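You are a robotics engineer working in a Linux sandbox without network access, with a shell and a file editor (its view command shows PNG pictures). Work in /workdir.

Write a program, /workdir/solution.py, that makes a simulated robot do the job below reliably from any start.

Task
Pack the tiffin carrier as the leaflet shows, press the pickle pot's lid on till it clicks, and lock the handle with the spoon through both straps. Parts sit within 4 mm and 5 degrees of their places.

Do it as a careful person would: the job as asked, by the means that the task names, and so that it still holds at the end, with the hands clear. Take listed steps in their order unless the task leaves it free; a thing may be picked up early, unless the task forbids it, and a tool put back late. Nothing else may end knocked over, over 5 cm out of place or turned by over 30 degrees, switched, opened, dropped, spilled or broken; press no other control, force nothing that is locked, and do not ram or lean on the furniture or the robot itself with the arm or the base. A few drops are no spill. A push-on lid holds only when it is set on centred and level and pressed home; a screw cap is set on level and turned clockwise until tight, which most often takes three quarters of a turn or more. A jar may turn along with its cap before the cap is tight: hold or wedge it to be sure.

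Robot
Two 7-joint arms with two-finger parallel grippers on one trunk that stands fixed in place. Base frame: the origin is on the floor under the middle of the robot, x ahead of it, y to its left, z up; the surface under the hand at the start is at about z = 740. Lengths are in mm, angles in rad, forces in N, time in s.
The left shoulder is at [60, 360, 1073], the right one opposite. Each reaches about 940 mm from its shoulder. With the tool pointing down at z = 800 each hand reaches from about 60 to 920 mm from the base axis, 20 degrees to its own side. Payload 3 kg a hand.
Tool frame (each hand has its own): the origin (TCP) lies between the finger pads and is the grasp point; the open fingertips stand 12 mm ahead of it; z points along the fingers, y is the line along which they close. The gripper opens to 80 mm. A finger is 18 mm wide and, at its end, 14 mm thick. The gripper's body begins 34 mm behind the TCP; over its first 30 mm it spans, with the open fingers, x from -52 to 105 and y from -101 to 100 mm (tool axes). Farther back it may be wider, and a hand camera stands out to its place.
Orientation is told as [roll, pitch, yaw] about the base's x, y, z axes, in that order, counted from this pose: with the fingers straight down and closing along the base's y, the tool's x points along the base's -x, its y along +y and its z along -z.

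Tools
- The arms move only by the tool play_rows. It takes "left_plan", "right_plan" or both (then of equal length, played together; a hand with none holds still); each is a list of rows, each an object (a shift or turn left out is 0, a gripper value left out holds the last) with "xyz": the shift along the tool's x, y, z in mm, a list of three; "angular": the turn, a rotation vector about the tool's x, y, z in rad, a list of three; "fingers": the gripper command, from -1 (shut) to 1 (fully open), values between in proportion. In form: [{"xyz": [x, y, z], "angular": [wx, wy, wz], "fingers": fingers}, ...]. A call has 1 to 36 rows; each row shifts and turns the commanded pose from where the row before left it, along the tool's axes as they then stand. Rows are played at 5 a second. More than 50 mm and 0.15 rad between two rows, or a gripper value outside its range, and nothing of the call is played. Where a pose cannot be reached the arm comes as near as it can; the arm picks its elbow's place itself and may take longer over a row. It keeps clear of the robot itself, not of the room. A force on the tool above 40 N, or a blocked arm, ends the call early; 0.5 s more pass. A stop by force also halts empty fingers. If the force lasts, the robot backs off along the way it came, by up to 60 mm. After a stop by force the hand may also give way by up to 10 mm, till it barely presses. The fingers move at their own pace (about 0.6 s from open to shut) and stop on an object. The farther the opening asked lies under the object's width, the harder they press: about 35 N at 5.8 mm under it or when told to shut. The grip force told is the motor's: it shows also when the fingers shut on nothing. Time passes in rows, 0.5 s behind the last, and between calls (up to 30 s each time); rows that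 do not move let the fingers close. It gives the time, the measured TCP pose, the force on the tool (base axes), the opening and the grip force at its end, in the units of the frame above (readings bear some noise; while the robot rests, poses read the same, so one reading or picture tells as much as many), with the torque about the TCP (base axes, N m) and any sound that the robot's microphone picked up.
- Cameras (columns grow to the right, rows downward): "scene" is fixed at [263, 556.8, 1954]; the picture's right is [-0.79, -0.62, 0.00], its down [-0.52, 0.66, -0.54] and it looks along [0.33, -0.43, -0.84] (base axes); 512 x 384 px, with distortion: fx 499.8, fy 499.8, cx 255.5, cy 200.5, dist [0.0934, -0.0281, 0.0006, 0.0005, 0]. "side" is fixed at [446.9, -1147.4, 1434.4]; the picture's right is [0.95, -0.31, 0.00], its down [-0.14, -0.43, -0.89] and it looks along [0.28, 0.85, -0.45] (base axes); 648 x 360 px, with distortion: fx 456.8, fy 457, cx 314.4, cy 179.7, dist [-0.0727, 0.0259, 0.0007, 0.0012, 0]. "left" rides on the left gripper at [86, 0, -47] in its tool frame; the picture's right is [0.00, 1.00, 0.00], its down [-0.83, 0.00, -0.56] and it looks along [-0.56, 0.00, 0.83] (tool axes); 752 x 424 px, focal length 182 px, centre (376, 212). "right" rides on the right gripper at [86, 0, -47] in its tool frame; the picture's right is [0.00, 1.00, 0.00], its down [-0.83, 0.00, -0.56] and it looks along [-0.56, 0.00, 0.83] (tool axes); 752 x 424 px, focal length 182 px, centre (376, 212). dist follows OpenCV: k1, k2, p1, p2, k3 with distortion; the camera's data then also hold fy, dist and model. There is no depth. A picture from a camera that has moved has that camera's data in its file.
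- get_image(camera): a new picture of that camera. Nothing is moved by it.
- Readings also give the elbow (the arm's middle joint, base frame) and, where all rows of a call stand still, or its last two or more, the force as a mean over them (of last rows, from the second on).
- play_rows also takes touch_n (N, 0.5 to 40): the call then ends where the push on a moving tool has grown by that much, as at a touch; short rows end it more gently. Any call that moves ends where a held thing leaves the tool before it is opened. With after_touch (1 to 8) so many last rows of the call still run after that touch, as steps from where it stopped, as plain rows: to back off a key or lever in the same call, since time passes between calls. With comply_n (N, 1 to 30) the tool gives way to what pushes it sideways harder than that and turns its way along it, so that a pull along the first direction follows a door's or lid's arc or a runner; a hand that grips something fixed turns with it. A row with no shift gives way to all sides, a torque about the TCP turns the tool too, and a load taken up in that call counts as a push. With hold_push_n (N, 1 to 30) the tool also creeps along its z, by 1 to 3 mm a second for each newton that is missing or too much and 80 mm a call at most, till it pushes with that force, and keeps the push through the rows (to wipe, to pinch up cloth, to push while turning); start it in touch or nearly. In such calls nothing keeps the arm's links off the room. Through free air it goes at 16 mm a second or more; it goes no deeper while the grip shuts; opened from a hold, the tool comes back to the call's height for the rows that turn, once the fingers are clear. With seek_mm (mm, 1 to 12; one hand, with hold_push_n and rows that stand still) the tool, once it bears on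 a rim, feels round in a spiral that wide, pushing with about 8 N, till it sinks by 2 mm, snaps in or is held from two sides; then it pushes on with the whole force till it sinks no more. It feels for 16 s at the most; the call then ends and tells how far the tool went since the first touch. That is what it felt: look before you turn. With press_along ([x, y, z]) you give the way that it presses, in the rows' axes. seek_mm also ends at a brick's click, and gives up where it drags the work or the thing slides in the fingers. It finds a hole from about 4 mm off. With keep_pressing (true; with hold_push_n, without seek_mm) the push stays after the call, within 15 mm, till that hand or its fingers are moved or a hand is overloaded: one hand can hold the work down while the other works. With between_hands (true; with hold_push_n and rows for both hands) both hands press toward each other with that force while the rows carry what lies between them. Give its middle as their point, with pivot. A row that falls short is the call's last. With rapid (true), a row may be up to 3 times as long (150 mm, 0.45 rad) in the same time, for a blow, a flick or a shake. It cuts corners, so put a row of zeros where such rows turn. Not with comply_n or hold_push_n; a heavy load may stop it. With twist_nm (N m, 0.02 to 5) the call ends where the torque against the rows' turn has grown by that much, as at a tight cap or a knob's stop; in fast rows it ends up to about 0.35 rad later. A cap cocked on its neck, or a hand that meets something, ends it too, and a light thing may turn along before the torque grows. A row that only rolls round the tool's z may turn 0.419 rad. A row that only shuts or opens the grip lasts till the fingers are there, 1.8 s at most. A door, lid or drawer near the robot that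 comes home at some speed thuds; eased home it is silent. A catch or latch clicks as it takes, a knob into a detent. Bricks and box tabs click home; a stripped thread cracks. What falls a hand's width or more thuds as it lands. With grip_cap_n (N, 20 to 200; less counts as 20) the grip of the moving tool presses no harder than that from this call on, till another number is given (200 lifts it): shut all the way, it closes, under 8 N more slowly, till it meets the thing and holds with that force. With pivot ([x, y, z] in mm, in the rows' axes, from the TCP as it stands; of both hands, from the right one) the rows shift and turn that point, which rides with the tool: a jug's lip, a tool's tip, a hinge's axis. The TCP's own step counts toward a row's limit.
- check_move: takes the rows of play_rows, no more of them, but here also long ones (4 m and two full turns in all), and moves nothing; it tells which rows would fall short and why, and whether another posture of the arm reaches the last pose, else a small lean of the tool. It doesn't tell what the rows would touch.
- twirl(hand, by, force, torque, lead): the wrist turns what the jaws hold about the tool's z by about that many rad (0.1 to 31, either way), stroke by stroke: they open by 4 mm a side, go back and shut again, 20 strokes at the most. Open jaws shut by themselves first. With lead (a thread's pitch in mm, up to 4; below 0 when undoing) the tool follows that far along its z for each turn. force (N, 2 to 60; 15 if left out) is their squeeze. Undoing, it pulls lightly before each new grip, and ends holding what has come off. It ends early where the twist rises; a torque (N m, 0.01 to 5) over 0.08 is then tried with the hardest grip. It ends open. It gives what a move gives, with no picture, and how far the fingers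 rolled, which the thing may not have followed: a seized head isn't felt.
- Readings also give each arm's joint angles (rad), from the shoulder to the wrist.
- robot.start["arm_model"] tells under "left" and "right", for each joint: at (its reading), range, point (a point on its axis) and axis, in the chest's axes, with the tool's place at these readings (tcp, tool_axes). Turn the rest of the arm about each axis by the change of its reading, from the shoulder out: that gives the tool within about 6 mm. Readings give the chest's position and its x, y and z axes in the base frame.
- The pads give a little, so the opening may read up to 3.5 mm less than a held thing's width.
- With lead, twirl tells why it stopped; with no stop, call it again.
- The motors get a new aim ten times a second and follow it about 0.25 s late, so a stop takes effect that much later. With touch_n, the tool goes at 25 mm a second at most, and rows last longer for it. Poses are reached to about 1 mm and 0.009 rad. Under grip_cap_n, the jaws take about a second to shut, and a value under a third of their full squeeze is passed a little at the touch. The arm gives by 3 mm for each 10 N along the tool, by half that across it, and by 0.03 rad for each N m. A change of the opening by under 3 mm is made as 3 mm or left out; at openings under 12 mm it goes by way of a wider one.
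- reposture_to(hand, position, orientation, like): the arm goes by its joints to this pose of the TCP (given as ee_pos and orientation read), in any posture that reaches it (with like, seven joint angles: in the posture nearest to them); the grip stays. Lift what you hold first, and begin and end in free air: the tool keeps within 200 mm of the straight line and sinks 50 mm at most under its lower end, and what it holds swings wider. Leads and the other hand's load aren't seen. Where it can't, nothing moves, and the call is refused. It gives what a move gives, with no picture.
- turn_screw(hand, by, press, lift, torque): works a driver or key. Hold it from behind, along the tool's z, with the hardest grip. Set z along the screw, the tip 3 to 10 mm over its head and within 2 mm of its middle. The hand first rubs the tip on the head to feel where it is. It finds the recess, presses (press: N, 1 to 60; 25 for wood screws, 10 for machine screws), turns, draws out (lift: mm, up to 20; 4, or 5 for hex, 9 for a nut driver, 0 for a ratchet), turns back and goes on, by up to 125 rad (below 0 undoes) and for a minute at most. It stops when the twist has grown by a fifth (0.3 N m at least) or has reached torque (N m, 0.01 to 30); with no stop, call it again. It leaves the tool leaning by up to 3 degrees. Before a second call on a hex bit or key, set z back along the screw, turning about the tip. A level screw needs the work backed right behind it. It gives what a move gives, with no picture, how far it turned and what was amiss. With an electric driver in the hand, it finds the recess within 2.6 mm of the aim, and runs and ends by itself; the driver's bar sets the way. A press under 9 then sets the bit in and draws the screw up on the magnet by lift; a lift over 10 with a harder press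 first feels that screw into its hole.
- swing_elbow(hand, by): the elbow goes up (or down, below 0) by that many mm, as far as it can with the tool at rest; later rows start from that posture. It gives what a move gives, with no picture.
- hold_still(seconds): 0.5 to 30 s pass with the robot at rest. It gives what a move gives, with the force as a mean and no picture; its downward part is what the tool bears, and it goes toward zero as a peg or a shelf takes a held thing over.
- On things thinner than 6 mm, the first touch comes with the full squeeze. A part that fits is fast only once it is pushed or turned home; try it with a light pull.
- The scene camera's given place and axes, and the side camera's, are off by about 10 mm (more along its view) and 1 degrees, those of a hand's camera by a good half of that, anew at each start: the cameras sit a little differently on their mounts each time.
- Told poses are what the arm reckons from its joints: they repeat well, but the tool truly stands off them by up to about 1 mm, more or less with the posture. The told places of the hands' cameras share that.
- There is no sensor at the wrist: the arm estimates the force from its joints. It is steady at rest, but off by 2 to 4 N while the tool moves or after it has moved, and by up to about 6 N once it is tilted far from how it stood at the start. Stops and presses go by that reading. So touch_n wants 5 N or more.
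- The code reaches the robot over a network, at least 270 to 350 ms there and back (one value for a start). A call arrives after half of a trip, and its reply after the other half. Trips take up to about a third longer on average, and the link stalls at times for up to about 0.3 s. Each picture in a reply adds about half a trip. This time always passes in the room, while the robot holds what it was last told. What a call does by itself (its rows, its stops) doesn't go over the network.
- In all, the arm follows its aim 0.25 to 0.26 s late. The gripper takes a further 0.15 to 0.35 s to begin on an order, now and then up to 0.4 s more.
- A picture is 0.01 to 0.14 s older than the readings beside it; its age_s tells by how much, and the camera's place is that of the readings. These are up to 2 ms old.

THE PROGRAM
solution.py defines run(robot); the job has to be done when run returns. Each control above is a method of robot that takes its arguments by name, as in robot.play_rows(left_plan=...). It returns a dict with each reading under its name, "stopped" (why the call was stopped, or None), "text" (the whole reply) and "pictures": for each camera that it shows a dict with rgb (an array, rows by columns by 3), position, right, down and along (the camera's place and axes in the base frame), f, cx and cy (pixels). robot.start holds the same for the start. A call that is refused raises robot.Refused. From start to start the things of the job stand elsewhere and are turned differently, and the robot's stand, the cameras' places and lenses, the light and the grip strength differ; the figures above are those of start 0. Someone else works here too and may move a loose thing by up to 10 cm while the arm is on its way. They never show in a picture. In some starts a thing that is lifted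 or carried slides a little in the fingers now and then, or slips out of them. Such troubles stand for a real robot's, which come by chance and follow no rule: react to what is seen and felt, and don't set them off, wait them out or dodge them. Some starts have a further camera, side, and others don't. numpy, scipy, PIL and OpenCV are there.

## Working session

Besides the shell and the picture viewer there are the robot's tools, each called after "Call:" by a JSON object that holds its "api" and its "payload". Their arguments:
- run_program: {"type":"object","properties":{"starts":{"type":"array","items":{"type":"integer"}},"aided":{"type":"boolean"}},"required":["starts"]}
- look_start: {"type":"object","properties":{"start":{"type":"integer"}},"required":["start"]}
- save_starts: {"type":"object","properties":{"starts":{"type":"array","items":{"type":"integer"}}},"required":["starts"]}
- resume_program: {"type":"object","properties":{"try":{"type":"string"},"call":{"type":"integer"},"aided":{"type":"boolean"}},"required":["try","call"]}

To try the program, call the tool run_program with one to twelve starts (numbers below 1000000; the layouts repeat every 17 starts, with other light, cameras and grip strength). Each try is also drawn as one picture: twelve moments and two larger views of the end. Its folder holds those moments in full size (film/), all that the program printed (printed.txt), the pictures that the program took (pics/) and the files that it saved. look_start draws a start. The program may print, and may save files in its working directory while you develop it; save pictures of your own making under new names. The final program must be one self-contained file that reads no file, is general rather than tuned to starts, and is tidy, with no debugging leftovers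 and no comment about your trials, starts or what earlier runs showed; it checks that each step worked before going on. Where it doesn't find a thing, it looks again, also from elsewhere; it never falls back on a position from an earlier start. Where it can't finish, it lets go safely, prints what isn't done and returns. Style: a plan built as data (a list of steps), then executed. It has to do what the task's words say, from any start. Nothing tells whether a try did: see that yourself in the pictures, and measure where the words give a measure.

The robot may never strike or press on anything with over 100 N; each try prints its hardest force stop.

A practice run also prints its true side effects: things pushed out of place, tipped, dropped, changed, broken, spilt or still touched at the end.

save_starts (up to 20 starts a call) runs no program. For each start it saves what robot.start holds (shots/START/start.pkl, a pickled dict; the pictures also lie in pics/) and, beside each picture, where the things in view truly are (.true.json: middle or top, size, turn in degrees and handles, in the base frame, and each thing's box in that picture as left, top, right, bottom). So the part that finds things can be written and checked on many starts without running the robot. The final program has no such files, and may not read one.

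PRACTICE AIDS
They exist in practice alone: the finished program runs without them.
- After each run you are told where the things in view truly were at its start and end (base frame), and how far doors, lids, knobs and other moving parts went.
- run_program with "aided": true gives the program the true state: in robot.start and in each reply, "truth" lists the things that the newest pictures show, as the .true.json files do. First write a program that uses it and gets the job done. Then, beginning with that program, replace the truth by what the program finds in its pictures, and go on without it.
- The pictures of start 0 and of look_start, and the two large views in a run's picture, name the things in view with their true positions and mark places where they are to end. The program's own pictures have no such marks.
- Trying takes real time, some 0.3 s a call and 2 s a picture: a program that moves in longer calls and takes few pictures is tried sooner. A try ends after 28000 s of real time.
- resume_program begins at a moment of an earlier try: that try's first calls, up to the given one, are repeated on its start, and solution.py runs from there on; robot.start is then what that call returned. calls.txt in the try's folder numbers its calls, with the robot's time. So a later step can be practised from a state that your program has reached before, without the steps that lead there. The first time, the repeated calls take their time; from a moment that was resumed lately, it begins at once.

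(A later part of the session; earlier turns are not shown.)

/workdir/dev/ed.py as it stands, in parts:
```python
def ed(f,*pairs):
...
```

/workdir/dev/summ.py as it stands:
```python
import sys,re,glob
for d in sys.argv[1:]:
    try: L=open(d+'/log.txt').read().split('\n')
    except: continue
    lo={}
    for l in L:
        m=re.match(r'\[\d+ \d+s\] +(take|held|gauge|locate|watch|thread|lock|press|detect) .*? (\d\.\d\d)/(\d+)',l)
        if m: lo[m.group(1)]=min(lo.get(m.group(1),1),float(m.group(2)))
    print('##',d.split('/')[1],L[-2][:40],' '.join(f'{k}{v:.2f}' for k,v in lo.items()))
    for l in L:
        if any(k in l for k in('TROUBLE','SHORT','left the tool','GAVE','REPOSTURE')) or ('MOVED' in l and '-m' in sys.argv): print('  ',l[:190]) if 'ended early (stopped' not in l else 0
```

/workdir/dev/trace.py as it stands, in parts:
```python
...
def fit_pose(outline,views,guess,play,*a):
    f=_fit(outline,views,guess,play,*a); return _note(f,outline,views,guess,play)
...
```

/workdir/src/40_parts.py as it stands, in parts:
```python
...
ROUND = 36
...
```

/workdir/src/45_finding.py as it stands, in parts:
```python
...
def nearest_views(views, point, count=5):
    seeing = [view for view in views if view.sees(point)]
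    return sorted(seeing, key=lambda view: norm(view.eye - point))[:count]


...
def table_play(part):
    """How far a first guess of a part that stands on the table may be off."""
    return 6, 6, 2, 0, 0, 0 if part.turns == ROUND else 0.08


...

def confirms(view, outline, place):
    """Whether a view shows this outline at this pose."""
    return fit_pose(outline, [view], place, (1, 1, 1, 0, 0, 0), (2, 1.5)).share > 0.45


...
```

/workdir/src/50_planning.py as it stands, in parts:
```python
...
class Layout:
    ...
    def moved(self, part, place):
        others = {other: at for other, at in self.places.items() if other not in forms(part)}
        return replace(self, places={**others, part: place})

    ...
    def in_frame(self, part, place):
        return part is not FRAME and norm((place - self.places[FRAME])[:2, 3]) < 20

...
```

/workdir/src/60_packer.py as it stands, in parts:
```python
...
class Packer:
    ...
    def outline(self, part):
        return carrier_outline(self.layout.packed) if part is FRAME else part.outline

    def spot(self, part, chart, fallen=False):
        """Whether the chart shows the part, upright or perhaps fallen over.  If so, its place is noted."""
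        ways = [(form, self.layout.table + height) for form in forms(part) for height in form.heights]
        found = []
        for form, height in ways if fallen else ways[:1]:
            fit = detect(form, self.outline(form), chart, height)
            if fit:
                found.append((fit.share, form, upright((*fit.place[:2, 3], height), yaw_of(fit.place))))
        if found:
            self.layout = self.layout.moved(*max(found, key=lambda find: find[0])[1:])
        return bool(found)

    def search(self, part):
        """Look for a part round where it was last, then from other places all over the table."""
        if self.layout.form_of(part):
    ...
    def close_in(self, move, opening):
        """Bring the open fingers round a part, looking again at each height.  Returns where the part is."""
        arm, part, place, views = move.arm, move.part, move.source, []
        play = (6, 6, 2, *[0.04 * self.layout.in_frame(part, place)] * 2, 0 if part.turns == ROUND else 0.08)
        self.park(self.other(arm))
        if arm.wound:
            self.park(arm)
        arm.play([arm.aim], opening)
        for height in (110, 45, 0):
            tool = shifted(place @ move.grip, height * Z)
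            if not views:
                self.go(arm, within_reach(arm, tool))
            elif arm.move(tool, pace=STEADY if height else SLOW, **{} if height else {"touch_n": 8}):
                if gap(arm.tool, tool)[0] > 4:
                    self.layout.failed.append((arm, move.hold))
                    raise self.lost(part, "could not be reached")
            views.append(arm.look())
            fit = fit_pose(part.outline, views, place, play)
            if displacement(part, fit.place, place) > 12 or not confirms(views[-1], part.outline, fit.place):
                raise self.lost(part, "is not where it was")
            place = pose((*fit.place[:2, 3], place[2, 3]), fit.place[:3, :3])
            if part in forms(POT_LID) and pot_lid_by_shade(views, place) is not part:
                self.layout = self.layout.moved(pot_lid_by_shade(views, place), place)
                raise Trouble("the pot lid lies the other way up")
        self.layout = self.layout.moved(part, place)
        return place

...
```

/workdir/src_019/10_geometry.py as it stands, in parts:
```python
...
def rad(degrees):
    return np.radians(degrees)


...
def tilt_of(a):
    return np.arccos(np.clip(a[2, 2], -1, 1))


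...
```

```bash
cd /workdir && cat src/10_geometry.py src/20_vision.py; cat dev/trace.py; cat dev/show.py; cat dev/ed.py dev/build.py
```

```text
# ---------------------------------------------------------------- geometry

X, Y, Z = np.eye(3)
TOOL_DOWN = np.diag([-1.0, 1.0, -1.0])


def rad(degrees):
    return np.radians(degrees)


def wrap(angle, period=2 * np.pi):
    return (angle + period / 2) % period - period / 2


def norm(v):
    return np.linalg.norm(v, axis=-1)


def unit(v):
    return v / np.maximum(norm(v), 1e-9)[..., None]


def heading(angle):
    """The level unit vector (or vectors) at this angle from the base's x."""
    angle = np.asarray(angle, float)
    return np.stack([np.cos(angle), np.sin(angle), np.zeros_like(angle)], -1)


def rotation(vector):
    return cv2.Rodrigues(np.asarray(vector, float))[0]


def rotation_vector(matrix):
    return Rotation.from_matrix(matrix[:3, :3]).as_rotvec()


def pose(position=(0, 0, 0), axes=np.eye(3)):
    result = np.eye(4)
    result[:3, :3] = axes
    result[:3, 3] = position
    return result


def upright(position, yaw=0.0):
    return pose(position, rotation(yaw * Z))


def tool_pose(position, yaw=0.0, lean=0.0):
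    """Fingers down, camera facing along yaw; lean > 0 points the fingers that way too."""
    return pose(position, rotation(yaw * Z) @ rotation(-lean * Y) @ TOOL_DOWN)


def inverse(a):
    return pose(-a[:3, :3].T @ a[:3, 3], a[:3, :3].T)


def carry(a, points):
    return np.asarray(points, float) @ a[:3, :3].T + a[:3, 3]


def shifted(a, offset):
    return pose(a[:3, 3] + offset, a[:3, :3])


def nudged(a, step):
    """Pose a after a small shift and turn (six numbers) in its own axes."""
    return a @ pose(step[:3], rotation(step[3:6]))


def turned_copies(place, turns):
    return np.array([place @ upright((0, 0, 0), 2 * np.pi * k / turns) for k in range(turns)])


def yaw_of(a):
    return np.arctan2(a[1, 0], a[0, 0])


def tilt_of(a):
    return np.arccos(np.clip(a[2, 2], -1, 1))


def gap(a, b):
    """Distance and angle between two poses."""
    return norm(a[:3, 3] - b[:3, 3]), norm(rotation_vector(inverse(a) @ b))


def between(a, b, share):
    turn = rotation_vector(inverse(a) @ b)
    return pose(a[:3, 3] + share * (b[:3, 3] - a[:3, 3]), a[:3, :3] @ rotation(share * turn))


# ---------------------------------------------------------------- pictures

CAMERA_DIP = np.arctan2(0.5624, 0.8269)
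NOMINAL_MOUNT = pose((86, 0, -47), np.array([
    [0, -np.cos(CAMERA_DIP), -np.sin(CAMERA_DIP)],
    [1, 0, 0],
    [0, -np.sin(CAMERA_DIP), np.cos(CAMERA_DIP)]]))


def sample(image, uv):
    """Interpolated values of an image at an array of pixel positions (n x m x 2)."""
    uv = np.nan_to_num(uv).astype(np.float32)
    return cv2.remap(image, uv[..., 0], uv[..., 1], cv2.INTER_CUBIC, borderMode=cv2.BORDER_REPLICATE)


class View:
    """A hand camera's picture, with the pose of the tool and of the camera."""

    def __init__(self, picture, mount, opening, told_mount):
        axes = np.column_stack([picture["right"], picture["down"], picture["along"]])
        told = pose(picture["position"], Rotation.from_matrix(axes).as_matrix())
        self.tool = told @ inverse(told_mount)
        self.camera = self.tool @ mount
        self.opening = opening
        self.rgb = np.ascontiguousarray(picture["rgb"])
        self.focal = float(picture["f"])
        self.centre = np.array([picture["cx"], picture["cy"]], float) - 0.5
        self.layers = {}
        self.load = []

    @property
    def eye(self):
        return self.camera[:3, 3]

    def from_tool(self):
        """The same view in the tool's frame, for things that ride in the hand."""
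        other = copy.copy(self)
        other.tool, other.camera = np.eye(4), inverse(self.tool) @ self.camera
        return other

    def layer(self, name):
        """The picture as grey, as colour, or as the strength of white, red or blue."""
        if name not in self.layers:
            rgb = self.rgb.astype(np.float32)
            red, green, blue = cv2.split(rgb)
            self.layers[name] = {"grey": lambda: (red + green + blue) / 3,
                                 "colour": lambda: rgb,
                                 "white": lambda: rgb.min(2),
                                 "red": lambda: red - (green + blue) / 2,
                                 "blue": lambda: blue - (red + green) / 2}[name]()
        return self.layers[name]

    def project(self, points):
        local = carry(inverse(self.camera), points)
        depth = np.where(local[..., 2:] > 5, local[..., 2:], np.nan)
        return local[..., :2] / depth * self.focal + self.centre

    def rays(self, uv):
        """Directions, in the camera's axes, of pixel positions."""
        flat = (np.asarray(uv, float) - self.centre) / self.focal
        return np.concatenate([flat, np.ones_like(flat[..., :1])], -1)

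    def inside(self, uv, margin=3):
        height, width = self.rgb.shape[:2]
        return ((uv[..., 0] > margin) & (uv[..., 0] < width - 1 - margin)
                & (uv[..., 1] > margin) & (uv[..., 1] < height - 1 - margin))

    def sees(self, points):
        uv = self.project(points)
        inside = self.inside(uv)
        pixel = np.where(inside[..., None], uv, 0).round().astype(int)
        return inside & (self.cover()[pixel[..., 1], pixel[..., 0]] == 0)

    def past(self, load):
        """The same view with a load in the way: convex clouds of points in the tool's frame."""
        other = copy.copy(self)
        other.load = load
        return other

    def cover(self):
        """Mask of what the own hand and its load hide."""
        mask = np.zeros(self.rgb.shape[:2], np.uint8)
        for solid in hand_in_picture(self.opening) + self.load:
            uv = self.project(carry(self.tool, solid))
            uv = uv[np.isfinite(uv).all(1)]
            if len(uv) > 2:
                corners = cv2.convexHull(np.clip(uv, -3000, 3000).round().astype(np.int32))
                cv2.fillConvexPoly(mask, corners, 1)
        return cv2.dilate(mask, np.ones((5, 5), np.uint8))


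def box_corners(xs, ys, zs):
    return np.array(list(itertools.product(xs, ys, zs)), float)


def drum(radius, low, high):
    """Points that span an upright cylinder."""
    ring = radius * heading(np.linspace(0, 2 * np.pi, 36, endpoint=False))
    return np.vstack([ring + low * Z, ring + high * Z])


def hand_in_picture(opening):
    """The convex parts of the hand that its own camera sees, in the tool's frame."""
    half = opening / 2
    parts = [box_corners((-22, 22), (-103, 103), (-60, -34))]
    for side in (-1, 1):
        pad = box_corners((-9.5, 9.5), (half - 1, half + 15), (-6, 11))
        shank = np.vstack([box_corners((-11, 11), (half + 8, half + 17), (-5,)),
                           box_corners((-11, 11), (half + 12, half + 28), (-21, -36))])
        parts += [pad * (1, side, 1), shank * (1, side, 1)]
    return parts


@dataclass
class Edges:
    """Points on a thing's edges, in its own frame.

    along and outward are directions at each point.  contrast is +1 where the
    inner side is the brighter in the named layer, -1 where it is the darker and
    0 where either may be.
    """
    points: np.ndarray
    along: np.ndarray
    outward: np.ndarray
    contrast: int = 0
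    layer: str = "colour"
    weight: float = 1.0

    def only(self, chosen):
        return Edges(self.points[chosen], self.along[chosen], self.outward[chosen],
                     self.contrast, self.layer, self.weight)

    def at(self, place):
        axes = place[:3, :3].T
        return Edges(carry(place, self.points), self.along @ axes, self.outward @ axes,
                     self.contrast, self.layer, self.weight)


def merged(outline):
    """The same edges in as few groups as their looks allow."""
    groups = {}
    for edges in outline:
        groups.setdefault((edges.contrast, edges.layer, edges.weight), []).append(edges)
    return [Edges(*(np.vstack([getattr(edges, name) for edges in group]) for name in ("points", "along", "outward")),
                  *look) for look, group in groups.items()]


def line(start, end, outward, spacing=2.0, count=None, **look):
    start, end = np.asarray(start, float), np.asarray(end, float)
    count = count or max(2, round(norm(end - start) / spacing) + 1)
    points = np.linspace(start, end, count)
    return Edges(points, np.tile(unit(end - start), (count, 1)),
                 np.tile(np.asarray(outward, float), (count, 1)), **look)


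def circle(radius, height, count=90, **look):
    angles = np.linspace(0, 2 * np.pi, count, endpoint=False)
    return Edges(radius * heading(angles) + height * Z, heading(angles + np.pi / 2), heading(angles), **look)


def edge_profiles(view, edges, reach, cover=None):
    """Strength of the picture's edges across the model's edges (given in the base frame).

    Returns the indices of the points in sight, their pixels and normals, the
    offsets searched and the strength at each of them.
    """
    uv = view.project(edges.points)
    tangent = unit(view.project(edges.points + 0.3 * edges.along) - uv)
    normal = tangent[:, ::-1] * (1, -1)
    normal *= np.sign(np.sum(normal * (view.project(edges.points + 0.3 * edges.outward) - uv), 1))[:, None]
    seen = np.flatnonzero(view.inside(uv) & np.isfinite(normal).all(1))
    if cover is not None:
        pixel = uv[seen].round().astype(int)
        seen = seen[cover[pixel[:, 1], pixel[:, 0]] == 0]
    uv, tangent, normal = uv[seen], tangent[seen], normal[seen]
    offsets = np.arange(-reach - 1, reach + 1.01, 0.5)
    if not len(seen):
        return seen, uv, normal, offsets[1:-1], np.zeros((0, len(offsets) - 2))
    track = uv[:, None] + offsets[None, :, None] * normal[:, None]
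    image = view.layer(edges.layer)
    profile = sum(sample(image, track + k * tangent[:, None]) for k in (-1, 0, 1)) / 3
    slope = profile[:, :-2] - profile[:, 2:]
    if slope.ndim == 3:
        strength = norm(slope) / np.sqrt(3)
    else:
        strength = slope * edges.contrast if edges.contrast else np.abs(slope)
    return seen, uv, normal, offsets[1:-1], strength


def find_edges(view, edges, reach, cover=None, faint=2.5):
    """For each model point in sight, the picture's edge near it.

    Returns indices, the edge's pixels, the normals there and a trust from 0 to 1.
    """
    seen, uv, normal, offsets, strength = edge_profiles(view, edges, reach, cover)
    middle = strength[:, 1:-1]
    peak = (middle >= strength[:, :-2]) & (middle > strength[:, 2:]) & (middle > faint)
    merit = np.sqrt(np.where(peak, middle, 0)) * np.exp(-0.5 * (offsets[1:-1] / reach) ** 2)
    rows, best = np.arange(len(seen)), merit.argmax(1) + 1
    before, top, after = (strength[rows, best + k] for k in (-1, 0, 1))
    shift = offsets[best] + 0.25 * (before - after) / np.minimum(before - 2 * top + after, -1e-6)
    found = peak[rows, best - 1]
    trust = np.where(found, top / (np.abs(top) + 8), 0)
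    return seen, uv + np.where(found, shift, 0)[:, None] * normal, normal, trust


@dataclass
class Fit:
    """A fitted pose, the share of the model's visible edges that the pictures confirm, and their number."""
    place: np.ndarray
    share: float
    count: int


def fit_pose(outline, views, guess, play, reaches=(6, 3, 1.5, 1.5)):
    """Refine a thing's pose till its edges lie on those in the pictures.

    outline(eye) gives the thing's edges as seen from a point of its own frame.
    play is how far the pose may be off the guess: three shifts and three turns
    in the thing's axes, 0 for what is known.
    """
    free = np.flatnonzero(play)
    stiffness = np.diag(1 / np.square(np.asarray(play, float)[free]))
    covers = [view.cover() for view in views]
    place, misses, trusts, weights = guess, np.zeros(0), np.zeros(0), np.zeros(0)
    for reach in reaches:
        hits = []
        for number, (view, cover) in enumerate(zip(views, covers)):
            for edges in merged(outline(carry(inverse(place), view.eye))):
                seen, uv, normal, trust = find_edges(view, edges.at(place), reach, cover)
                hits.append((np.full(len(seen), number), edges.points[seen], view.rays(uv)[:, :2],
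                             normal * view.focal, trust, np.full(len(seen), edges.weight)))
        numbers, points, aims, normals, trusts, weights = (np.concatenate(column) for column in zip(*hits))
        if len(points) < 8:
            return Fit(guess, 0.0, 0)
        for _ in range(5):
            to_camera = np.array([inverse(view.camera) @ place for view in views])[numbers]
            local = np.einsum("nij,nj->ni", to_camera[:, :3, :3], points) + to_camera[:, :3, 3]
            flat = local[:, :2] / local[:, 2:]
            misses = np.sum((flat - aims) * normals, 1)
            slope = np.column_stack([normals, -np.sum(normals * flat, 1)]) / local[:, 2:]
            slope = np.einsum("ni,nij->nj", slope, to_camera[:, :3, :3])
            slope = np.hstack([slope, np.cross(points, slope)])[:, free]
            say = weights * trusts ** 2 / (1 + (misses / (0.3 * reach)) ** 2)
            off_guess = inverse(guess) @ place
            off_guess = np.r_[off_guess[:3, 3], rotation_vector(off_guess)][free]
            step = np.zeros(6)
            step[free] = -np.linalg.solve(slope.T @ (slope * say[:, None]) + stiffness,
                                          slope.T @ (say * misses) + stiffness @ off_guess)
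            place = nudged(place, step)
    confirmed = (trusts > 0.35) & (np.abs(misses) < 0.8)
    return Fit(place, float(np.sum(weights * confirmed) / weights.sum()), int(confirmed.sum()))


def fit_along(outline, views, guess, play):
    """The best fit of a thing that may have been slid some way along its x."""
    fits = [fit_pose(outline, views, guess @ pose(slid * X), play) for slid in range(-18, 19, 6)]
    return max(fits, key=lambda fit: fit.share)


# ---- development tracing (never part of the final file)
import pickle, sys, time, base64
np.set_printoptions(precision=2,suppress=True,linewidth=200)
LOG=open('log.txt','w'); CALLS=[0]; TRUE={}; NOW=[0]; PK=[None]; META={}; JOINTS=[]; STATE=None; AT=0; PRE=None; UPTO=99
NAMES={'tiffin frame':FRAME,'chicken rice tin':RICE,'curry tin':CURRY,'salad tin':SALAD,'pickle pot':POT,'pickle pot lid':POT_LID,'tiffin lid':LID,'tiffin handle':HANDLE,'tiffin spoon':SPOON,'leaflet':LEAFLET}
BYNAME={p.name:p for p in NAMES.values()}
def log(*a): print(f'[{CALLS[0]} {NOW[0]:.0f}s]',*a,file=LOG,flush=True)
def sp(P): return f"{P[:3,3].round(1)} y{np.degrees(yaw_of(P)):.1f} t{np.degrees(tilt_of(P)):.1f}"
def sd(A,B):
    d=inverse(A)@B; return f"{d[:3,3].round(1)} {np.degrees(rotation_vector(d)).round(1)}"
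def tr(part):
    t=TRUE.get([n for n,p in NAMES.items() if p.name==part.name][0])
    return f"TRUE {[int(x) for x in t['centre']]} z{t['foot_top_z'][0]:.0f} y{t['yaw']:.0f} t{t['tilt']}" if t else ''
def take_truth(r):
    t=r.get('truth')
    if isinstance(t,dict): t=t.get('things',[])
    for k in t or []:
        o=TRUE.get(k['name']); pk=PK[0]
        if o and (norm(np.subtract(o['centre'],k['centre']))>2.5 or abs(o['tilt']-k['tilt'])>1) and not (pk and pk.load and forms(pk.load.part)[0] is NAMES.get(k['name'])):
            log('   MOVED',k['name'],o['centre'],k['centre'],'yaw',o['yaw'],k['yaw'],'tilt',k['tilt'])
        TRUE[k['name']]=k
robot_model={n:[[-2.86234, 2.86234], [-1.72788, 1.72788], [-2.86234, 2.86234], [0.10472, 3.03687], [-2.86234, 2.86234], [-0.57596, 3.12414], [-3.64774, 2.07694]] for n in('left','right')}
def spy(robot):
    def note(r):
        CALLS[0]+=1; NOW[0]=r.get('time_s',NOW[0]); take_truth(r)
        if r.get('heard'): log('   HEARD',r['heard'])
        if r.get('stopped'): log('   STOP',r['stopped'][:70],r['left_ee_pos'],r['right_ee_pos'])
        return r
    class R:
        start=robot.start; Refused=robot.Refused
        def get_image(s,**k): return note(robot.get_image(**k))
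        def play_rows(s,**k):
            r=note(robot.play_rows(**k))
            for n in('left','right'):
                j=r[n+'_joint angles']; m=robot_model[n]
                if n+'_plan' in k: JOINTS.append((CALLS[0],n,j,r[n+'_ee_pos'],r[n+'_orientation']))
                if n+'_plan' in k and min(min(a-lo,hi-a) for a,(lo,hi) in zip(j,m))<.15: log('   LIMIT',n,j)
            return r
        def reposture_to(s,**k):
            r=note(robot.reposture_to(**k)); log('   REPOSTURE',k['hand'],[a for a in PK[0].arms if a.name==k['hand']][0].reading[k['hand']+'_joint angles'],r[k['hand']+'_joint angles'],r[k['hand']+'_ee_pos'],r[k['hand']+'_orientation']); return r
    take_truth(robot.start); return R()
_look=Arm.look
def look(self):
    v=_look(self); v.call=CALLS[0]; pk=PK[0]
    META[v.call]=dict(arm=self.name,mount=self.mount,opening=v.opening,load=(pk.load.part.name,pk.load.grip,pk.load.arm.name) if pk.load else None,
                      places={p.name:P for p,P in pk.layout.places.items()},packed=[p.name for p in pk.layout.packed],truth=dict(TRUE))
    return v
Arm.look=look
_play=Arm.play
def play(self,poses,*a,**k):
    want=poses[-1]; s=_play(self,poses,*a,**k)
    if s=='fell short': log('   SHORT',self.name,'want',sp(want),'is',sp(self.tool),'spare',self.spare_reach(want),self.wrist_turn(want),self.reading[self.name+'_joint angles'],[l[:300] for l in self.reading['text'].split('\n') if not l.startswith(('time','left','right','chest'))])
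    return s
Arm.play=play
_fit=fit_pose; FITS=[]
def fit_pose(outline,views,guess,play,*a):
    f=_fit(outline,views,guess,play,*a); return _note(f,outline,views,guess,play)
_along=fit_along
def fit_along(outline,views,guess,play):
    return _note(_along(outline,views,guess,play),outline,views,guess,play)
def _note(f,outline,views,guess,play):
    fr=sys._getframe(2); who=fr.f_code.co_name
    if who not in('fit','detect','<listcomp>','fit_along'):
        if who=='close_in': who='take'
        part=fr.f_locals.get('base') or fr.f_locals.get('part')
        if who=='confirms': 
            if f.share<.7: log('     confirms',f'{f.share:.2f}/{f.count}')
        else: log('  ',who,getattr(outline,'__name__','').replace('_outline',''),'d',sd(guess,f.place),f'{f.share:.2f}/{f.count}',sp(f.place),tr(part) if isinstance(part,Part) else '')
        FITS.append((CALLS[0],who,[v.call for v in views],guess,f.place,play))
    return f
_held=held_pose
def held_pose(part,view,before):
    f=_held(part,view,before); pk=PK[0]
    log('   held',sd(before,f.place),f'{f.share:.2f}/{f.count} disp{displacement(part,f.place,before):.1f} o{view.opening} at',sp(view.tool@before),tr(part)); return f
_detect=detect
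def detect(part,outline,chart,height,*a):
    f=_detect(part,outline,chart,height,*a); log(' detect',part.name,f and f'{sp(f.place)} {f.share:.2f}/{f.count}',tr(part)); return f
_told=told_shift
def told_shift(v,r):
    s=_told(v,r); log('TOLD',s); return s
_cal=calibrate_mount
def calibrate_mount(v,n):
    m=_cal(v,n); log('MOUNT',None if m is None else sd(NOMINAL_MOUNT,m)); return m
_take=Packer.take
def take(self,m):
    log('TAKE',m.part.name,m.arm.name,'lean',-np.degrees(np.arcsin(m.grip[2,0])).round(),f'cost {m.cost:.1f} to',sp(m.target)); return _take(self,m)
Packer.take=take
def _tinit(self,*a): Exception.__init__(self,*a); log('TROUBLE',*a)
Trouble.__init__=_tinit
def checkpoint(pk,n):
    L=pk.layout
    st=dict(call=CALLS[0],step=n,arms=[{k:v for k,v in a.__dict__.items() if k not in('robot','reading')} for a in pk.arms],TRUE=TRUE,
            L=dict(table=L.table,places={p.name:P for p,P in L.places.items()},packed=[p.name for p in L.packed],fixtures=[f.__dict__ for f in L.fixtures],worktop=L.worktop))
    pickle.dump(st,open(f'state_{n}.st','wb'))
def run(robot):
    robot=spy(robot); first=0
    if STATE:
        st=pickle.loads(base64.b64decode(STATE)); pk=Packer.__new__(Packer); pk.arms=[]; pk.load=None; pk.astray=[]; pk.setbacks=0; pk.locking=None
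        for d in st['arms']:
            a=Arm.__new__(Arm); a.__dict__.update(d); a.robot=robot; a.reading=robot.start; pk.arms.append(a)
        d=st['L']; pk.layout=Layout(d['table'],{BYNAME[n]:P for n,P in d['places'].items()},tuple(BYNAME[n] for n in d['packed']),[Solid(**f) for f in d['fixtures']],d['worktop'])
        CALLS[0]=st['call']; TRUE.update(st['TRUE']); first=st['step']
    else: pk=Packer(robot)
    PK[0]=pk
    try:
        if AT:
            CALLS[0]=AT
            for a in pk.arms: a.aim=a.tool
        if PRE: exec(PRE,globals(),dict(pk=pk))
        for n,step in list(enumerate(PLAN))[first:UPTO]:
            log('=====',n,step.words); t=time.process_time()
            if not pk.carry_out(step):
                pk.give_up(); print('Not done:',step.words); log('GAVE UP'); return
            for a in pk.arms[:1]: a.play([a.aim])
            checkpoint(pk,n+1)
        log('DONE'); print('done')
    finally:
        pickle.dump(dict(META=META,FITS=FITS,JOINTS=JOINTS,mounts={a.name:a.mount for a in pk.arms},told={a.name:a.told_mount for a in pk.arms}),open('meta.pk','wb'))
exec(open('/workdir/dev/lib.py').read())
def draw(v,edges,k=2,box=None,col=(0,255,0)):
    x0,y0,x1,y1=box or (0,0,752,424)
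    im=cv2.resize(v.rgb[y0:y1,x0:x1,::-1],None,fx=k,fy=k,interpolation=cv2.INTER_CUBIC)
    for e in edges:
        uv=v.project(e.points); uv=uv[np.isfinite(uv).all(1)]
        for q in uv:
            q=((q-(x0,y0)+.5)*k-.5).round().astype(int)
            if 0<=q[0]<im.shape[1]-1 and 0<=q[1]<im.shape[0]-1: im[q[1]:q[1]+1+(k>3),q[0]:q[0]+1+(k>3)]=col
    return np.ascontiguousarray(im[::-1,::-1])
def ol(outline,v,P): return [e.at(P) for e in outline(carry(inverse(P),v.eye))]
def G(run,n): return load(glob.glob(f'/workdir/runs/{run}*/{n:02d}_*.pkl')[0])
import re
def views_of(run):
    """(number, tag, part name, view) for a run of x2"""
    txt=open(f'/workdir/runs/{run}/log.txt').read()
    marks=[(int(m.group(2)),m.group(1)) for m in re.finditer(r'===== (.*?) (?:left|right) lean .*\[(\d+)\]',txt)]
    out=[]
    for f in glob.glob(f'/workdir/runs/{run}/[0-9]*_*.pkl'):
        n,tag=f.split('/')[-1][:-4].split('_'); n=int(n)
        out.append((n,tag,[p for k,p in marks if k<n][-1],f))
    return sorted(out)
def frame_truth(run):
    txt=open(f'/workdir/runs/{run}/log.txt').read()
    m=re.search(r'base .*TRUE c\[(.*?), (.*?), 837.0\] z.*yaw(.*?) tilt',txt)
    return upright((float(m.group(1)),float(m.group(2)),740),rad(float(m.group(3))))
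def around(v,p,w,h):
    c=v.project(np.asarray(p,float)).round().astype(int); x0=int(np.clip(c[0]-w//2,0,752-w)); y0=int(np.clip(c[1]-h//2,0,424-h))
    return (x0,y0,x0+w,y0+h)
BYNAME={p.name:p for p in [FRAME,LEAFLET]+CONTENTS}
class Run:
    def __init__(s,name):
        s.dir=sorted(glob.glob(f'/workdir/runs/{name}*'))[0]; d=pickle.load(open(s.dir+'/meta.pk','rb')); s.meta=d['META']; s.fits=d['FITS']; s.mounts=d['mounts']; s.told=d.get('told',{})
        fs=sorted((f[:-5] for f in glob.glob(s.dir+'/pics/*.json') if '000_' not in f and 'true' not in f),key=lambda f:int(f.split('/')[-1].split('_')[0])); s.files=dict(zip(sorted(s.meta)[::-1],fs[::-1]))
    def view(s,call):
        m=s.meta[call]; f=s.files[call]
        pic=json.load(open(f+'.json')); pic['rgb']=cv2.imread(f+'.png')[:,:,::-1]
        v=View(pic,s.mounts[m['arm']],m['opening'],s.told.get(m['arm'],NOMINAL_MOUNT)); v.call=call; v.meta=m; return v
    def fit(s,call,who=None): return [f for f in s.fits if f[0]==call and who in(None,f[1])][0]
class Clean:
    """A run without tracing: its pictures and the calibration made anew from them."""
    def __init__(s,name):
        s.dir='/workdir/runs/'+name
        fs=[f[:-5] for f in glob.glob(s.dir+'/pics/*.json') if '000_' not in f and 'true' not in f]
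        s.files=dict(sorted((int(f.split('/')[-1].split('_')[0]),f) for f in fs)); s.mounts={}
        for a in('left','right'):
            s.mounts[a]=NOMINAL_MOUNT; s.mounts[a]=calibrate_mount([s.view(n) for n,f in s.files.items() if f.endswith(a)][:6],0.25)
    def view(s,n,opening=80.0):
        f=s.files[n]; pic=json.load(open(f+'.json')); pic['rgb']=cv2.imread(f+'.png')[:,:,::-1]
        v=View(pic,s.mounts[f.split('_')[-1]],opening); v.arm=f.split('_')[-1]; return v
def ed(f,*pairs):
    f=f if f.startswith(('dev/','/')) else __import__('glob').glob(f'/workdir/src/{f}*')[0]; s=open(f).read()
    for a,b in zip(pairs[::2],pairs[1::2]):
        if isinstance(a,tuple):
            i=s.index(a[0]); j=s.index(a[1],i+1) if a[1] else len(s); s=s[:i]+b+s[j:]
        else:
            assert s.count(a)==1,(s.count(a),a); s=s.replace(a,b)
    open(f,'w').write(s)
import glob,sys,base64,pickle
# build.py [extra files...]  -> solution.py
s=''.join(open(f).read() for f in sorted(glob.glob('/workdir/src/*.py')))
for f in sys.argv[1:]:
    if f.endswith('.st'):
        b=open(f,'rb').read(); s+='\nSTATE=%r\n'%base64.b64encode(b); print('resume at call',pickle.loads(b)['call'])
    elif '=' in f: s+='\n'+f+'\n'
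    else: s+='\n'+open(f).read()
compile(s,'solution.py','exec')
open('/workdir/solution.py','w').write(s.rstrip('\n')+'\n')
```

```bash
cd /workdir && python3 - <<'EOF'
exec(open('dev/ed.py').read())
ed('45', '''def confirms(view, outline, place):''', '''def as_it_lies(part, outline, views, level):
    """A fallen part may lean on something: its leaning pose if the views bear that out far better, else level."""
    play = table_play(part)
    leaning = fit_pose(outline, views, level, (6, 6, 8, 0.1, 0.15, play[5]), (10, 6, 3, 1.5, 1.5))
    better = leaning.share > fit_pose(outline, views, level, play).share + 0.15
    return leaning.place if better and tilt_of(leaning.place) > rad(3) else level


def confirms(view, outline, place):''')
ed('60', '''        if found:
            self.layout = self.layout.moved(*max(found, key=lambda find: find[0])[1:])
        return bool(found)''', '''        if found:
            _, form, place = max(found, key=lambda find: find[0])
            if fallen:
                place = as_it_lies(form, self.outline(form), nearest_views(chart.views, place[:3, 3]), place)
            self.layout = self.layout.moved(form, place)
        return bool(found)''',
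'''        play = (6, 6, 2, *[0.04 * self.layout.in_frame(part, place)] * 2, 0 if part.turns == ROUND else 0.08)
''','''        askew = self.layout.in_frame(part, place) or tilt_of(place) > rad(1)
        play = (6, 6, 2, *[0.04 * askew] * 2, 0 if part.turns == ROUND else 0.08)
''')
EOF
python3 dev/build.py dev/trace.py; cat runs/048_start200012/printed.txt; tail -5 runs/048_start200012/calls.txt; cat src/30_arm.py src/55_ways.py
```

```text
Trying to lock the handle with the spoon through both straps: a move ended early (stopped in row 7 (right hand): the held thing left the tool; the commanded pose is now the measured one).
Trying to lock the handle with the spoon through both straps: the spoon is not where it was.
Trying to lock the handle with the spoon through both straps: the spoon is not where it was.
Trying to lock the handle with the spoon through both straps: the spoon is not where it was.
Trying to lock the handle with the spoon through both straps: the spoon is not where it was.
Trying to lock the handle with the spoon through both straps: the spoon is not where it was.
Trying to lock the handle with the spoon through both straps: the spoon is not where it was.
Trying to lock the handle with the spoon through both straps: the spoon is not where it was.
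Trying to lock the handle with the spoon through both straps: the spoon is not where it was.
Trying to lock the handle with the spoon through both straps: the spoon is not where it was.
Not done: lock the handle with the spoon through both straps; see that the spoon lies in its place; take the hands away.
484 800.7 s play_rows
485 801.1 s get_image
486 802.3 s play_rows
487 805.4 s play_rows
488 809.0 s play_rows
# ---------------------------------------------------------------- arms

WRIST_BACK, WRIST_OFFSET, ARM_LENGTH = 207.0, 88.0, 719.0
WRIST_RANGE = (-3.648, 2.077)
FINGERTIP = 10.5
GENTLE, FIRM = 20, 200      # limits of the grip's force, in N


class Trouble(Exception):
    """A step did not go as it should have."""


@dataclass
class Pace:
    """The longest shift and turn of one row."""
    shift: float
    turn: float


BRISK, STEADY, SLOW, CREEP = Pace(45, 0.135), Pace(26, 0.09), Pace(6, 0.03), Pace(1.2, 0.01)


def in_rows(start, end):
    """The way to a pose in as few rows as the robot takes."""
    distance, angle = gap(start, end)
    count = int(max(distance / 49.5, angle / 0.148)) + 1
    return [between(start, end, (k + 1) / count) for k in range(count)]


def easing(rows):
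    """The shares of a way that are done after each row; the first row and the last are shorter."""
    steps = np.ones(int(np.ceil(rows)) + 1 if rows > 1 else 1)
    steps[[0, -1]] = 0.5
    return np.cumsum(steps) / steps.sum()


def tool_yaw(tool):
    """The yaw that a tool would have if it were turned to point down by the shortest way."""
    return np.arctan2(-tool[1, 0] - tool[0, 1], tool[1, 1] - tool[0, 0])


def pointing_down(tool):
    return tool_pose(tool[:3, 3], tool_yaw(tool))


def drawn_back(tool, distance):
    return tool @ pose(-distance * Z)


class Arm:
    """One arm with its gripper and its camera."""

    def __init__(self, robot, name):
        self.robot, self.name = robot, name
        self.side = 1 if name == "left" else -1
        start = self.reading = robot.start
        self.shoulder = np.add(start["chest position"],
                               np.dot(start["arm_model"][name]["point"][0], start["chest axes"]))
        self.home = tool_pose((420, self.side * 450, 1080))
        self.posture = start[name + "_joint angles"]
        self.mount = NOMINAL_MOUNT          # where the camera sits
        self.told_mount = NOMINAL_MOUNT     # where the robot takes it to sit
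        self.aim = self.tool
        self.sounds = ""

    # What the arm can do.

    def wrist(self, tools):
        """Where the wrist stands, as near to the shoulder as may be, for tool poses."""
        axis = tools[..., :3, 2]
        flange = tools[..., :3, 3] - WRIST_BACK * axis
        away = flange - self.shoulder
        return flange - WRIST_OFFSET * unit(away - axis * np.sum(away * axis, -1, keepdims=True))

    def spare_reach(self, tools):
        return ARM_LENGTH - norm(self.wrist(tools) - self.shoulder)

    def wrist_turn(self, tools):
        """The last joint's angle for tool poses, and how far that is from its limits."""
        axis = tools[..., :3, 2]
        outward = tools[..., :3, 3] - WRIST_BACK * axis - self.wrist(tools)
        turn = self.side * np.arctan2(-np.sum(outward * tools[..., :3, 1], -1),
                                      -np.sum(outward * tools[..., :3, 0], -1))
        middle, half = np.mean(WRIST_RANGE), np.ptp(WRIST_RANGE) / 2
        off_middle = wrap(turn - middle)
        return middle + off_middle, half - np.abs(off_middle)

    def swing(self, start, end):
        """The turn about the vertical from one tool pose to another that the last joint allows."""
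        def yaw(tool):
            away = tool[:3, 3] - self.shoulder
            return np.arctan2(away[1], away[0]) + self.side * self.wrist_turn(tool)[0]
        rough = yaw(end) - yaw(start)
        return rough + wrap(tool_yaw(end) - tool_yaw(start) - rough)

    def leg(self, start, end, pace):
        """Poses, one for each row, that lead straight from start to end."""
        swing = self.swing(start, end)
        if gap(start, end)[1] < 0.3 and abs(swing) > np.pi:
            swing = wrap(swing)
        unswung = pose(end[:3, 3], rotation(-swing * Z) @ end[:3, :3])
        distance, lean = gap(start, unswung)
        poses = []
        for share in easing(max(distance / pace.shift, (abs(swing) + lean) / pace.turn)):
            at = between(start, unswung, share)
            poses.append(pose(at[:3, 3], rotation(share * swing * Z) @ at[:3, :3]))
        return poses

    # What the arm tells.

    @property
    def tool(self):
        axes = Rotation.from_euler("xyz", self.reading[self.name + "_orientation"]).as_matrix()
        return pose(self.reading[self.name + "_ee_pos"], axes @ TOOL_DOWN)

    @property
    def opening(self):
        return self.reading[self.name + "_opening"]

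    @property
    def squeeze(self):
        return self.reading[self.name + "_grasp_force"]

    @property
    def wound(self):
        """Whether the elbow has wandered aside."""
        return abs(self.reading[self.name + "_joint angles"][2]) > 0.7

    def grips(self, width):
        return 0.5 * width < self.opening < width + 4 and self.squeeze > 8

    def look(self):
        """A new view.  Its camera's place tells the tool's pose best, so moves go on from that."""
        reply = self.robot.get_image(camera=self.name)
        self.sounds += reply.get("heard") or ""
        view = View(reply["pictures"][self.name], self.mount, self.opening, self.told_mount)
        self.aim = view.tool
        return view

    # What the arm does.

    def play(self, poses, opening=None, **options):
        """Go through these poses, one a row.  Returns why the arm stopped early, or None."""
        poses = [step for a, b in zip([self.aim] + poses, poses) for step in in_rows(a, b)]
        for first in range(0, len(poses), 36):
            rows = []
            for target in poses[first:first + 36]:
                step = inverse(self.aim) @ target
                rows.append({"xyz": step[:3, 3].tolist(), "angular": rotation_vector(step).tolist()})
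                self.aim = target
            if opening is not None and first == 0:
                rows[0]["fingers"] = float(np.clip(opening / 40 - 1, -1, 1))
            try:
                self.reading = self.robot.play_rows(**{self.name + "_plan": rows}, **options)
            except self.robot.Refused as refusal:
                self.aim = self.tool
                raise Trouble(f"the {self.name} arm refused a move: {refusal}") from None
            self.sounds += self.reading.get("heard") or ""
            distance, angle = gap(self.aim, self.tool)
            if self.reading["stopped"] or distance > 12 or angle > 0.06:
                self.aim = self.tool
                return self.reading["stopped"] or "fell short"
        return None

    def move(self, *targets, pace=BRISK, **options):
        poses = []
        for target in targets:
            poses += self.leg(poses[-1] if poses else self.aim, target, pace)
        return self.play(poses, **options)

    def unwind(self):
        """At home: bring the elbow back up."""
        with contextlib.suppress(self.robot.Refused):
            self.reading = self.robot.reposture_to(hand=self.name, position=self.home[:3, 3].tolist(),
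                                                   orientation=[0, 0, 0], like=self.posture)
            self.aim = self.tool

    def set_opening(self, opening, **options):
        """Open or shut the fingers.  A jolt may halt them, so the order is given till they rest."""
        for attempt in range(5):
            before = self.opening
            stopped = self.play([self.aim], opening, **options)
            if attempt and not stopped and abs(self.opening - before) < 0.3:
                break

    def shut_on(self, part):
        self.set_opening(0, grip_cap_n=part.squeeze)


# ---------------------------------------------------------------- ways through the room

def load_balls(part, held):
    """The underside of a part that has this pose in the tool's frame."""
    points = carry(held, np.vstack([solid.underside() for solid in part.solids]))
    return np.column_stack([points, np.zeros(len(points))])


def lift_needed(centres, radii, solids, table, margins):
    """For each pose, how far it must rise for its balls to keep its margin."""
    reach = radii + margins[:, None]
    lift = (table + reach - centres[..., 2]).max(1)
    for solid in solids:
        beside, above = solid.offsets(centres)
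        need = np.sqrt(np.maximum(reach ** 2 - np.maximum(beside, 0) ** 2, 0)) - above
        lift = np.maximum(lift, np.where(beside < reach, need, 0).max(1))
    return np.maximum(lift, 0)


def travelled(tools):
    """The level length of a way up to each of its poses; a turn counts as well."""
    steps = norm(np.diff(tools[:, :2, 3], axis=0)) + [70 * gap(a, b)[1] for a, b in zip(tools, tools[1:])]
    return np.r_[0, np.cumsum(steps)]


def over_things(arm, tools, shape, solids, table, slope):
    """A way's poses, each as low as the things below it and the steepest slope allow."""
    ends = tools[[0, -1], 2, 3]
    along = travelled(tools)
    margins = np.clip(5 + 0.3 * np.minimum(along, along[-1] - along), 5, 18)
    apart = np.abs(along[:, None] - along)
    tools = tools.copy()
    tools[:, 2, 3] = ends.min()
    for _ in range(3):
        heights = tools[:, 2, 3] + lift_needed(*arm_balls(arm, tools, shape), solids, table, margins)
        heights = np.maximum(heights, np.maximum(ends[0] - slope * apart[0], ends[1] - slope * apart[-1]))
        if np.abs(heights - tools[:, 2, 3]).max() < 3:
            break
        tools[:, 2, 3] = (heights - slope * np.maximum(apart - 12, 0)).max(1)
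        tools = np.array([within_reach(arm, tool, 1.3 * margin) for tool, margin in zip(tools, margins)])
    return tools


def paced(tools, pace):
    """Poses along a finely drawn way, one for each row."""
    steps = np.array([gap(a, b) for a, b in zip(tools, tools[1:])]) / (pace.shift, pace.turn)
    rows = np.r_[0, np.cumsum(np.maximum(steps.max(1), 1e-6))]
    marks = np.interp(easing(rows[-1]) * rows[-1], rows, np.arange(len(tools)))
    index = np.minimum(marks.astype(int), len(tools) - 2)
    return [between(tools[k], tools[k + 1], mark - k) for k, mark in zip(index, marks)]


def way(arm, target, layout, but=(), load=NOTHING):
    """Poses that lead to a target.  A load goes low, and round other things rather than over them."""
    start, fine = arm.aim, Pace(10, 0.08)
    shape = np.vstack([finger_balls(arm.opening), load])
    routes = [[start] + arm.leg(start, target, fine)]
    if len(load):
        sideways = np.cross(Z, unit((target - start)[:3, 3] * (1, 1, 0)))
        share = np.linspace(0, 1, len(routes[0]))
        for bulge in (-150, -100, -50, 50, 100, 150):
            offsets = bulge * np.minimum(1, 3.5 * np.minimum(share, 1 - share))[:, None] * sideways
            routes.append([shifted(tool, offset) for tool, offset in zip(routes[0], offsets)])
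    best, least = None, np.inf
    for route in routes:
        tools = over_things(arm, np.array(route), shape, layout.solids(*but), layout.table, 2.5 if len(load) else 0.8)
        cost = np.sum(np.diff(travelled(tools)) * (1 + (tools[1:, 2, 3] - tools[:, 2, 3].min()) / 20))
        if route is not routes[0]:
            middles = carry(tools[len(tools) // 2], load[:, :3]).mean(0)
            if cv2.pointPolygonTest(layout.worktop, tuple(middles[:2]), True) < 30:
                continue
        if cost < least:
            best, least = tools, cost
    pace = STEADY if len(load) else BRISK
    poses = arm.leg(start, best[0], pace) if gap(start, best[0])[0] > 1 else []
    poses += paced(best, pace)
    return poses + arm.leg(best[-1], target, pace) if gap(best[-1], target)[0] > 0.1 else poses
```

```bash
cd /workdir && sed 's/^            for a in pk.arms\[:1\]: a.play(\[a.aim\])$//' dev/trace.py > dev/trace_quiet.py && diff dev/trace.py dev/trace_quiet.py; python3 dev/build.py dev/trace_quiet.py
```

```text
114c114
<             for a in pk.arms[:1]: a.play([a.aim])
---
> 
```

Call:
{"api": "run_program", "payload": {"starts": [200012], "aided": true}}

```text
start 200012: the program ran to its end; ended at 812 s after 481 calls; force stops 0; side effects: none; picture: runs/049_start200012/film.png
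truly, at the start (base frame, mm): tiffin frame middle [730.0, 1.0, 837.0], turned -57.0 degrees; chicken rice tin middle [658.0, 214.0, 766.0], turned -37.0 degrees; curry tin middle [790.0, -207.0, 766.0], turned 178.0 degrees; salad tin middle [919.0, 189.0, 766.0], turned -147.0 degrees; pickle pot middle [846.0, 370.0, 754.0], turned 6.0 degrees; tiffin lid middle [653.0, -184.0, 754.0], turned 3.0 degrees; tiffin handle middle [639.0, -366.0, 765.0], turned 53.0 degrees; tiffin spoon middle [584.0, -2.0, 759.0], turned -79.0 degrees; pickle pot lid middle [708.0, 347.0, 746.0], turned 91.0 degrees; spoon rest middle [584.0, -2.0, 749.0], turned -79.0 degrees
truly, at the end (base frame, mm): tiffin frame middle [705.0, 25.0, 837.0], turned -111.0 degrees; chicken rice tin middle [706.0, 24.0, 770.0], turned -127.0 degrees; curry tin middle [706.0, 24.0, 816.0], turned -137.0 degrees; salad tin middle [706.0, 24.0, 862.0], turned -81.0 degrees; pickle pot middle [706.0, 25.0, 860.0], turned -64.0 degrees; tiffin lid middle [705.0, 24.0, 896.0], turned 13.0 degrees; tiffin handle middle [705.0, 25.0, 935.0], turned 69.0 degrees; tiffin spoon middle [701.0, 13.0, 915.0], turned -110.0 degrees; pickle pot lid middle [706.0, 25.0, 872.0], turned -110.0 degrees
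Trying to stand the frame where both hands reach it: the frame is not where it was.
Trying to stand the frame where both hands reach it: the frame is not in the fingers.
Trying to set the salad tin on the curry tin: a move ended early (stopped in row 5 (left hand): the held thing left the tool; the commanded pose is now the measured one).
Trying to lay the pot's lid on the pot: a move ended early (stopped in row 10 (left hand): the held thing left the tool; the commanded pose is now the measured one).
done
```

```bash
cd /workdir && grep -n "as_it_lies\|askew =" src/*.py && ls runs/048_start200012 runs/049_start200012 && python3 dev/summ.py runs/049_start200012 | grep -v SHORT | head -40; awk '$2>500' runs/048_start200012/calls.txt | head -150 | tr '\n' ';'
```

```text
src/45_finding.py:121:def as_it_lies(part, outline, views, level):
src/60_packer.py:107:                place = as_it_lies(form, self.outline(form), nearest_views(chart.views, place[:3, 3]), place)
src/60_packer.py:152:        askew = self.layout.in_frame(part, place) or tilt_of(place) > rad(1)
runs/048_start200012:
calls.txt
film
film.png
pics
printed.txt
solution.py

runs/049_start200012:
calls.txt
film
film.png
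log.txt
meta.pk
pics
printed.txt
solution.py
state_1.st
state_10.st
state_11.st
state_12.st
state_13.st
state_2.st
state_3.st
state_4.st
state_5.st
state_6.st
state_7.st
state_8.st
state_9.st
## 049_start200012 [481 812s] DONE detect0.76 take0.45 held0.66 locate0.72 gauge0.73 press0.81 watch0.65
   [32 92s] TROUBLE the frame is not where it was
   [51 152s] TROUBLE the frame is not in the fingers
   [179 365s]    STOP stopped in row 5 (left hand): the held thing left the tool; the comman [852.2, 181.9, 856.7] [420.9, -450.4, 1078.8]
   [275 513s]    STOP stopped in row 10 (left hand): the held thing left the tool; the comma [826.2, 241.0, 771.9] [420.9, -450.5, 1078.9]
308 504.2 s play_rows;309 504.6 s get_image;310 506.5 s play_rows;311 506.8 s get_image;312 508.2 s play_rows;313 508.5 s get_image;314 510.5 s play_rows;315 510.9 s get_image;316 512.5 s play_rows;317 512.9 s get_image;318 516.5 s play_rows;319 518.0 s play_rows;320 519.0 s play_rows;321 520.7 s play_rows;322 521.1 s get_image;323 522.3 s play_rows;324 522.7 s get_image;325 524.3 s play_rows;326 524.7 s get_image;327 526.4 s play_rows;328 529.1 s play_rows;329 529.4 s get_image;330 531.3 s play_rows;331 531.6 s get_image;332 534.7 s play_rows;333 535.0 s get_image;334 536.7 s play_rows;335 537.8 s play_rows;336 539.5 s play_rows;337 539.8 s get_image;338 542.3 s play_rows;339 543.5 s play_rows;340 545.2 s play_rows;341 546.2 s play_rows;342 547.3 s play_rows;343 549.5 s play_rows;344 551.0 s play_rows;345 553.9 s play_rows;346 554.2 s get_image;347 556.8 s play_rows;348 557.2 s get_image;349 561.0 s play_rows;350 561.4 s get_image;351 565.3 s play_rows;352 567.4 s play_rows;353 567.7 s get_image;354 569.6 s play_rows;355 569.9 s get_image;356 573.3 s play_rows;357 573.6 s get_image;358 574.9 s play_rows;359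 577.9 s play_rows;360 579.4 s play_rows;361 582.2 s play_rows;362 582.6 s get_image;363 585.5 s play_rows;364 585.8 s get_image;365 589.7 s play_rows;366 590.0 s get_image;367 593.7 s play_rows;368 596.0 s play_rows;369 596.3 s get_image;370 598.2 s play_rows;371 598.6 s get_image;372 601.7 s play_rows;373 602.0 s get_image;374 603.3 s play_rows;375 606.4 s play_rows;376 608.0 s play_rows;377 610.9 s play_rows;378 611.2 s get_image;379 614.1 s play_rows;380 614.4 s get_image;381 618.3 s play_rows;382 618.7 s get_image;383 622.3 s play_rows;384 624.6 s play_rows;385 625.0 s get_image;386 626.8 s play_rows;387 627.2 s get_image;388 630.3 s play_rows;389 630.6 s get_image;390 631.9 s play_rows;391 634.8 s play_rows;392 636.3 s play_rows;393 639.2 s play_rows;394 639.5 s get_image;395 642.2 s play_rows;396 642.5 s get_image;397 646.4 s play_rows;398 646.8 s get_image;399 650.4 s play_rows;400 652.7 s play_rows;401 653.0 s get_image;402 655.0 s play_rows;403 655.4 s get_image;404 658.5 s play_rows;405 658.8 s get_image;406 660.1 s play_rows;407 663.4 s play_rows;408 664.8 s play_rows;409 667.7 s play_rows;410 668.0 s get_image;411 670.9 s play_rows;412 671.2 s get_image;413 675.1 s play_rows;414 675.5 s get_image;415 679.0 s play_rows;416 681.2 s play_rows;417 681.6 s get_image;418 683.5 s play_rows;419 683.8 s get_image;420 686.9 s play_rows;421 687.2 s get_image;422 688.5 s play_rows;423 691.6 s play_rows;424 693.0 s play_rows;425 695.9 s play_rows;426 696.2 s get_image;427 699.1 s play_rows;428 699.4 s get_image;429 703.4 s play_rows;430 703.8 s get_image;431 707.5 s play_rows;432 709.8 s play_rows;433 710.1 s get_image;434 712.0 s play_rows;435 712.4 s get_image;436 715.6 s play_rows;437 716.0 s get_image;438 717.3 s play_rows;439 720.3 s play_rows;440 721.8 s play_rows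;441 724.6 s play_rows;442 725.0 s get_image;443 727.6 s play_rows;444 728.0 s get_image;445 731.9 s play_rows;446 732.2 s get_image;447 735.8 s play_rows;448 738.1 s play_rows;449 738.4 s get_image;450 740.3 s play_rows;451 740.7 s get_image;452 744.1 s play_rows;453 744.5 s get_image;454 745.7 s play_rows;455 748.8 s play_rows;456 750.2 s play_rows;457 753.1 s play_rows;
```

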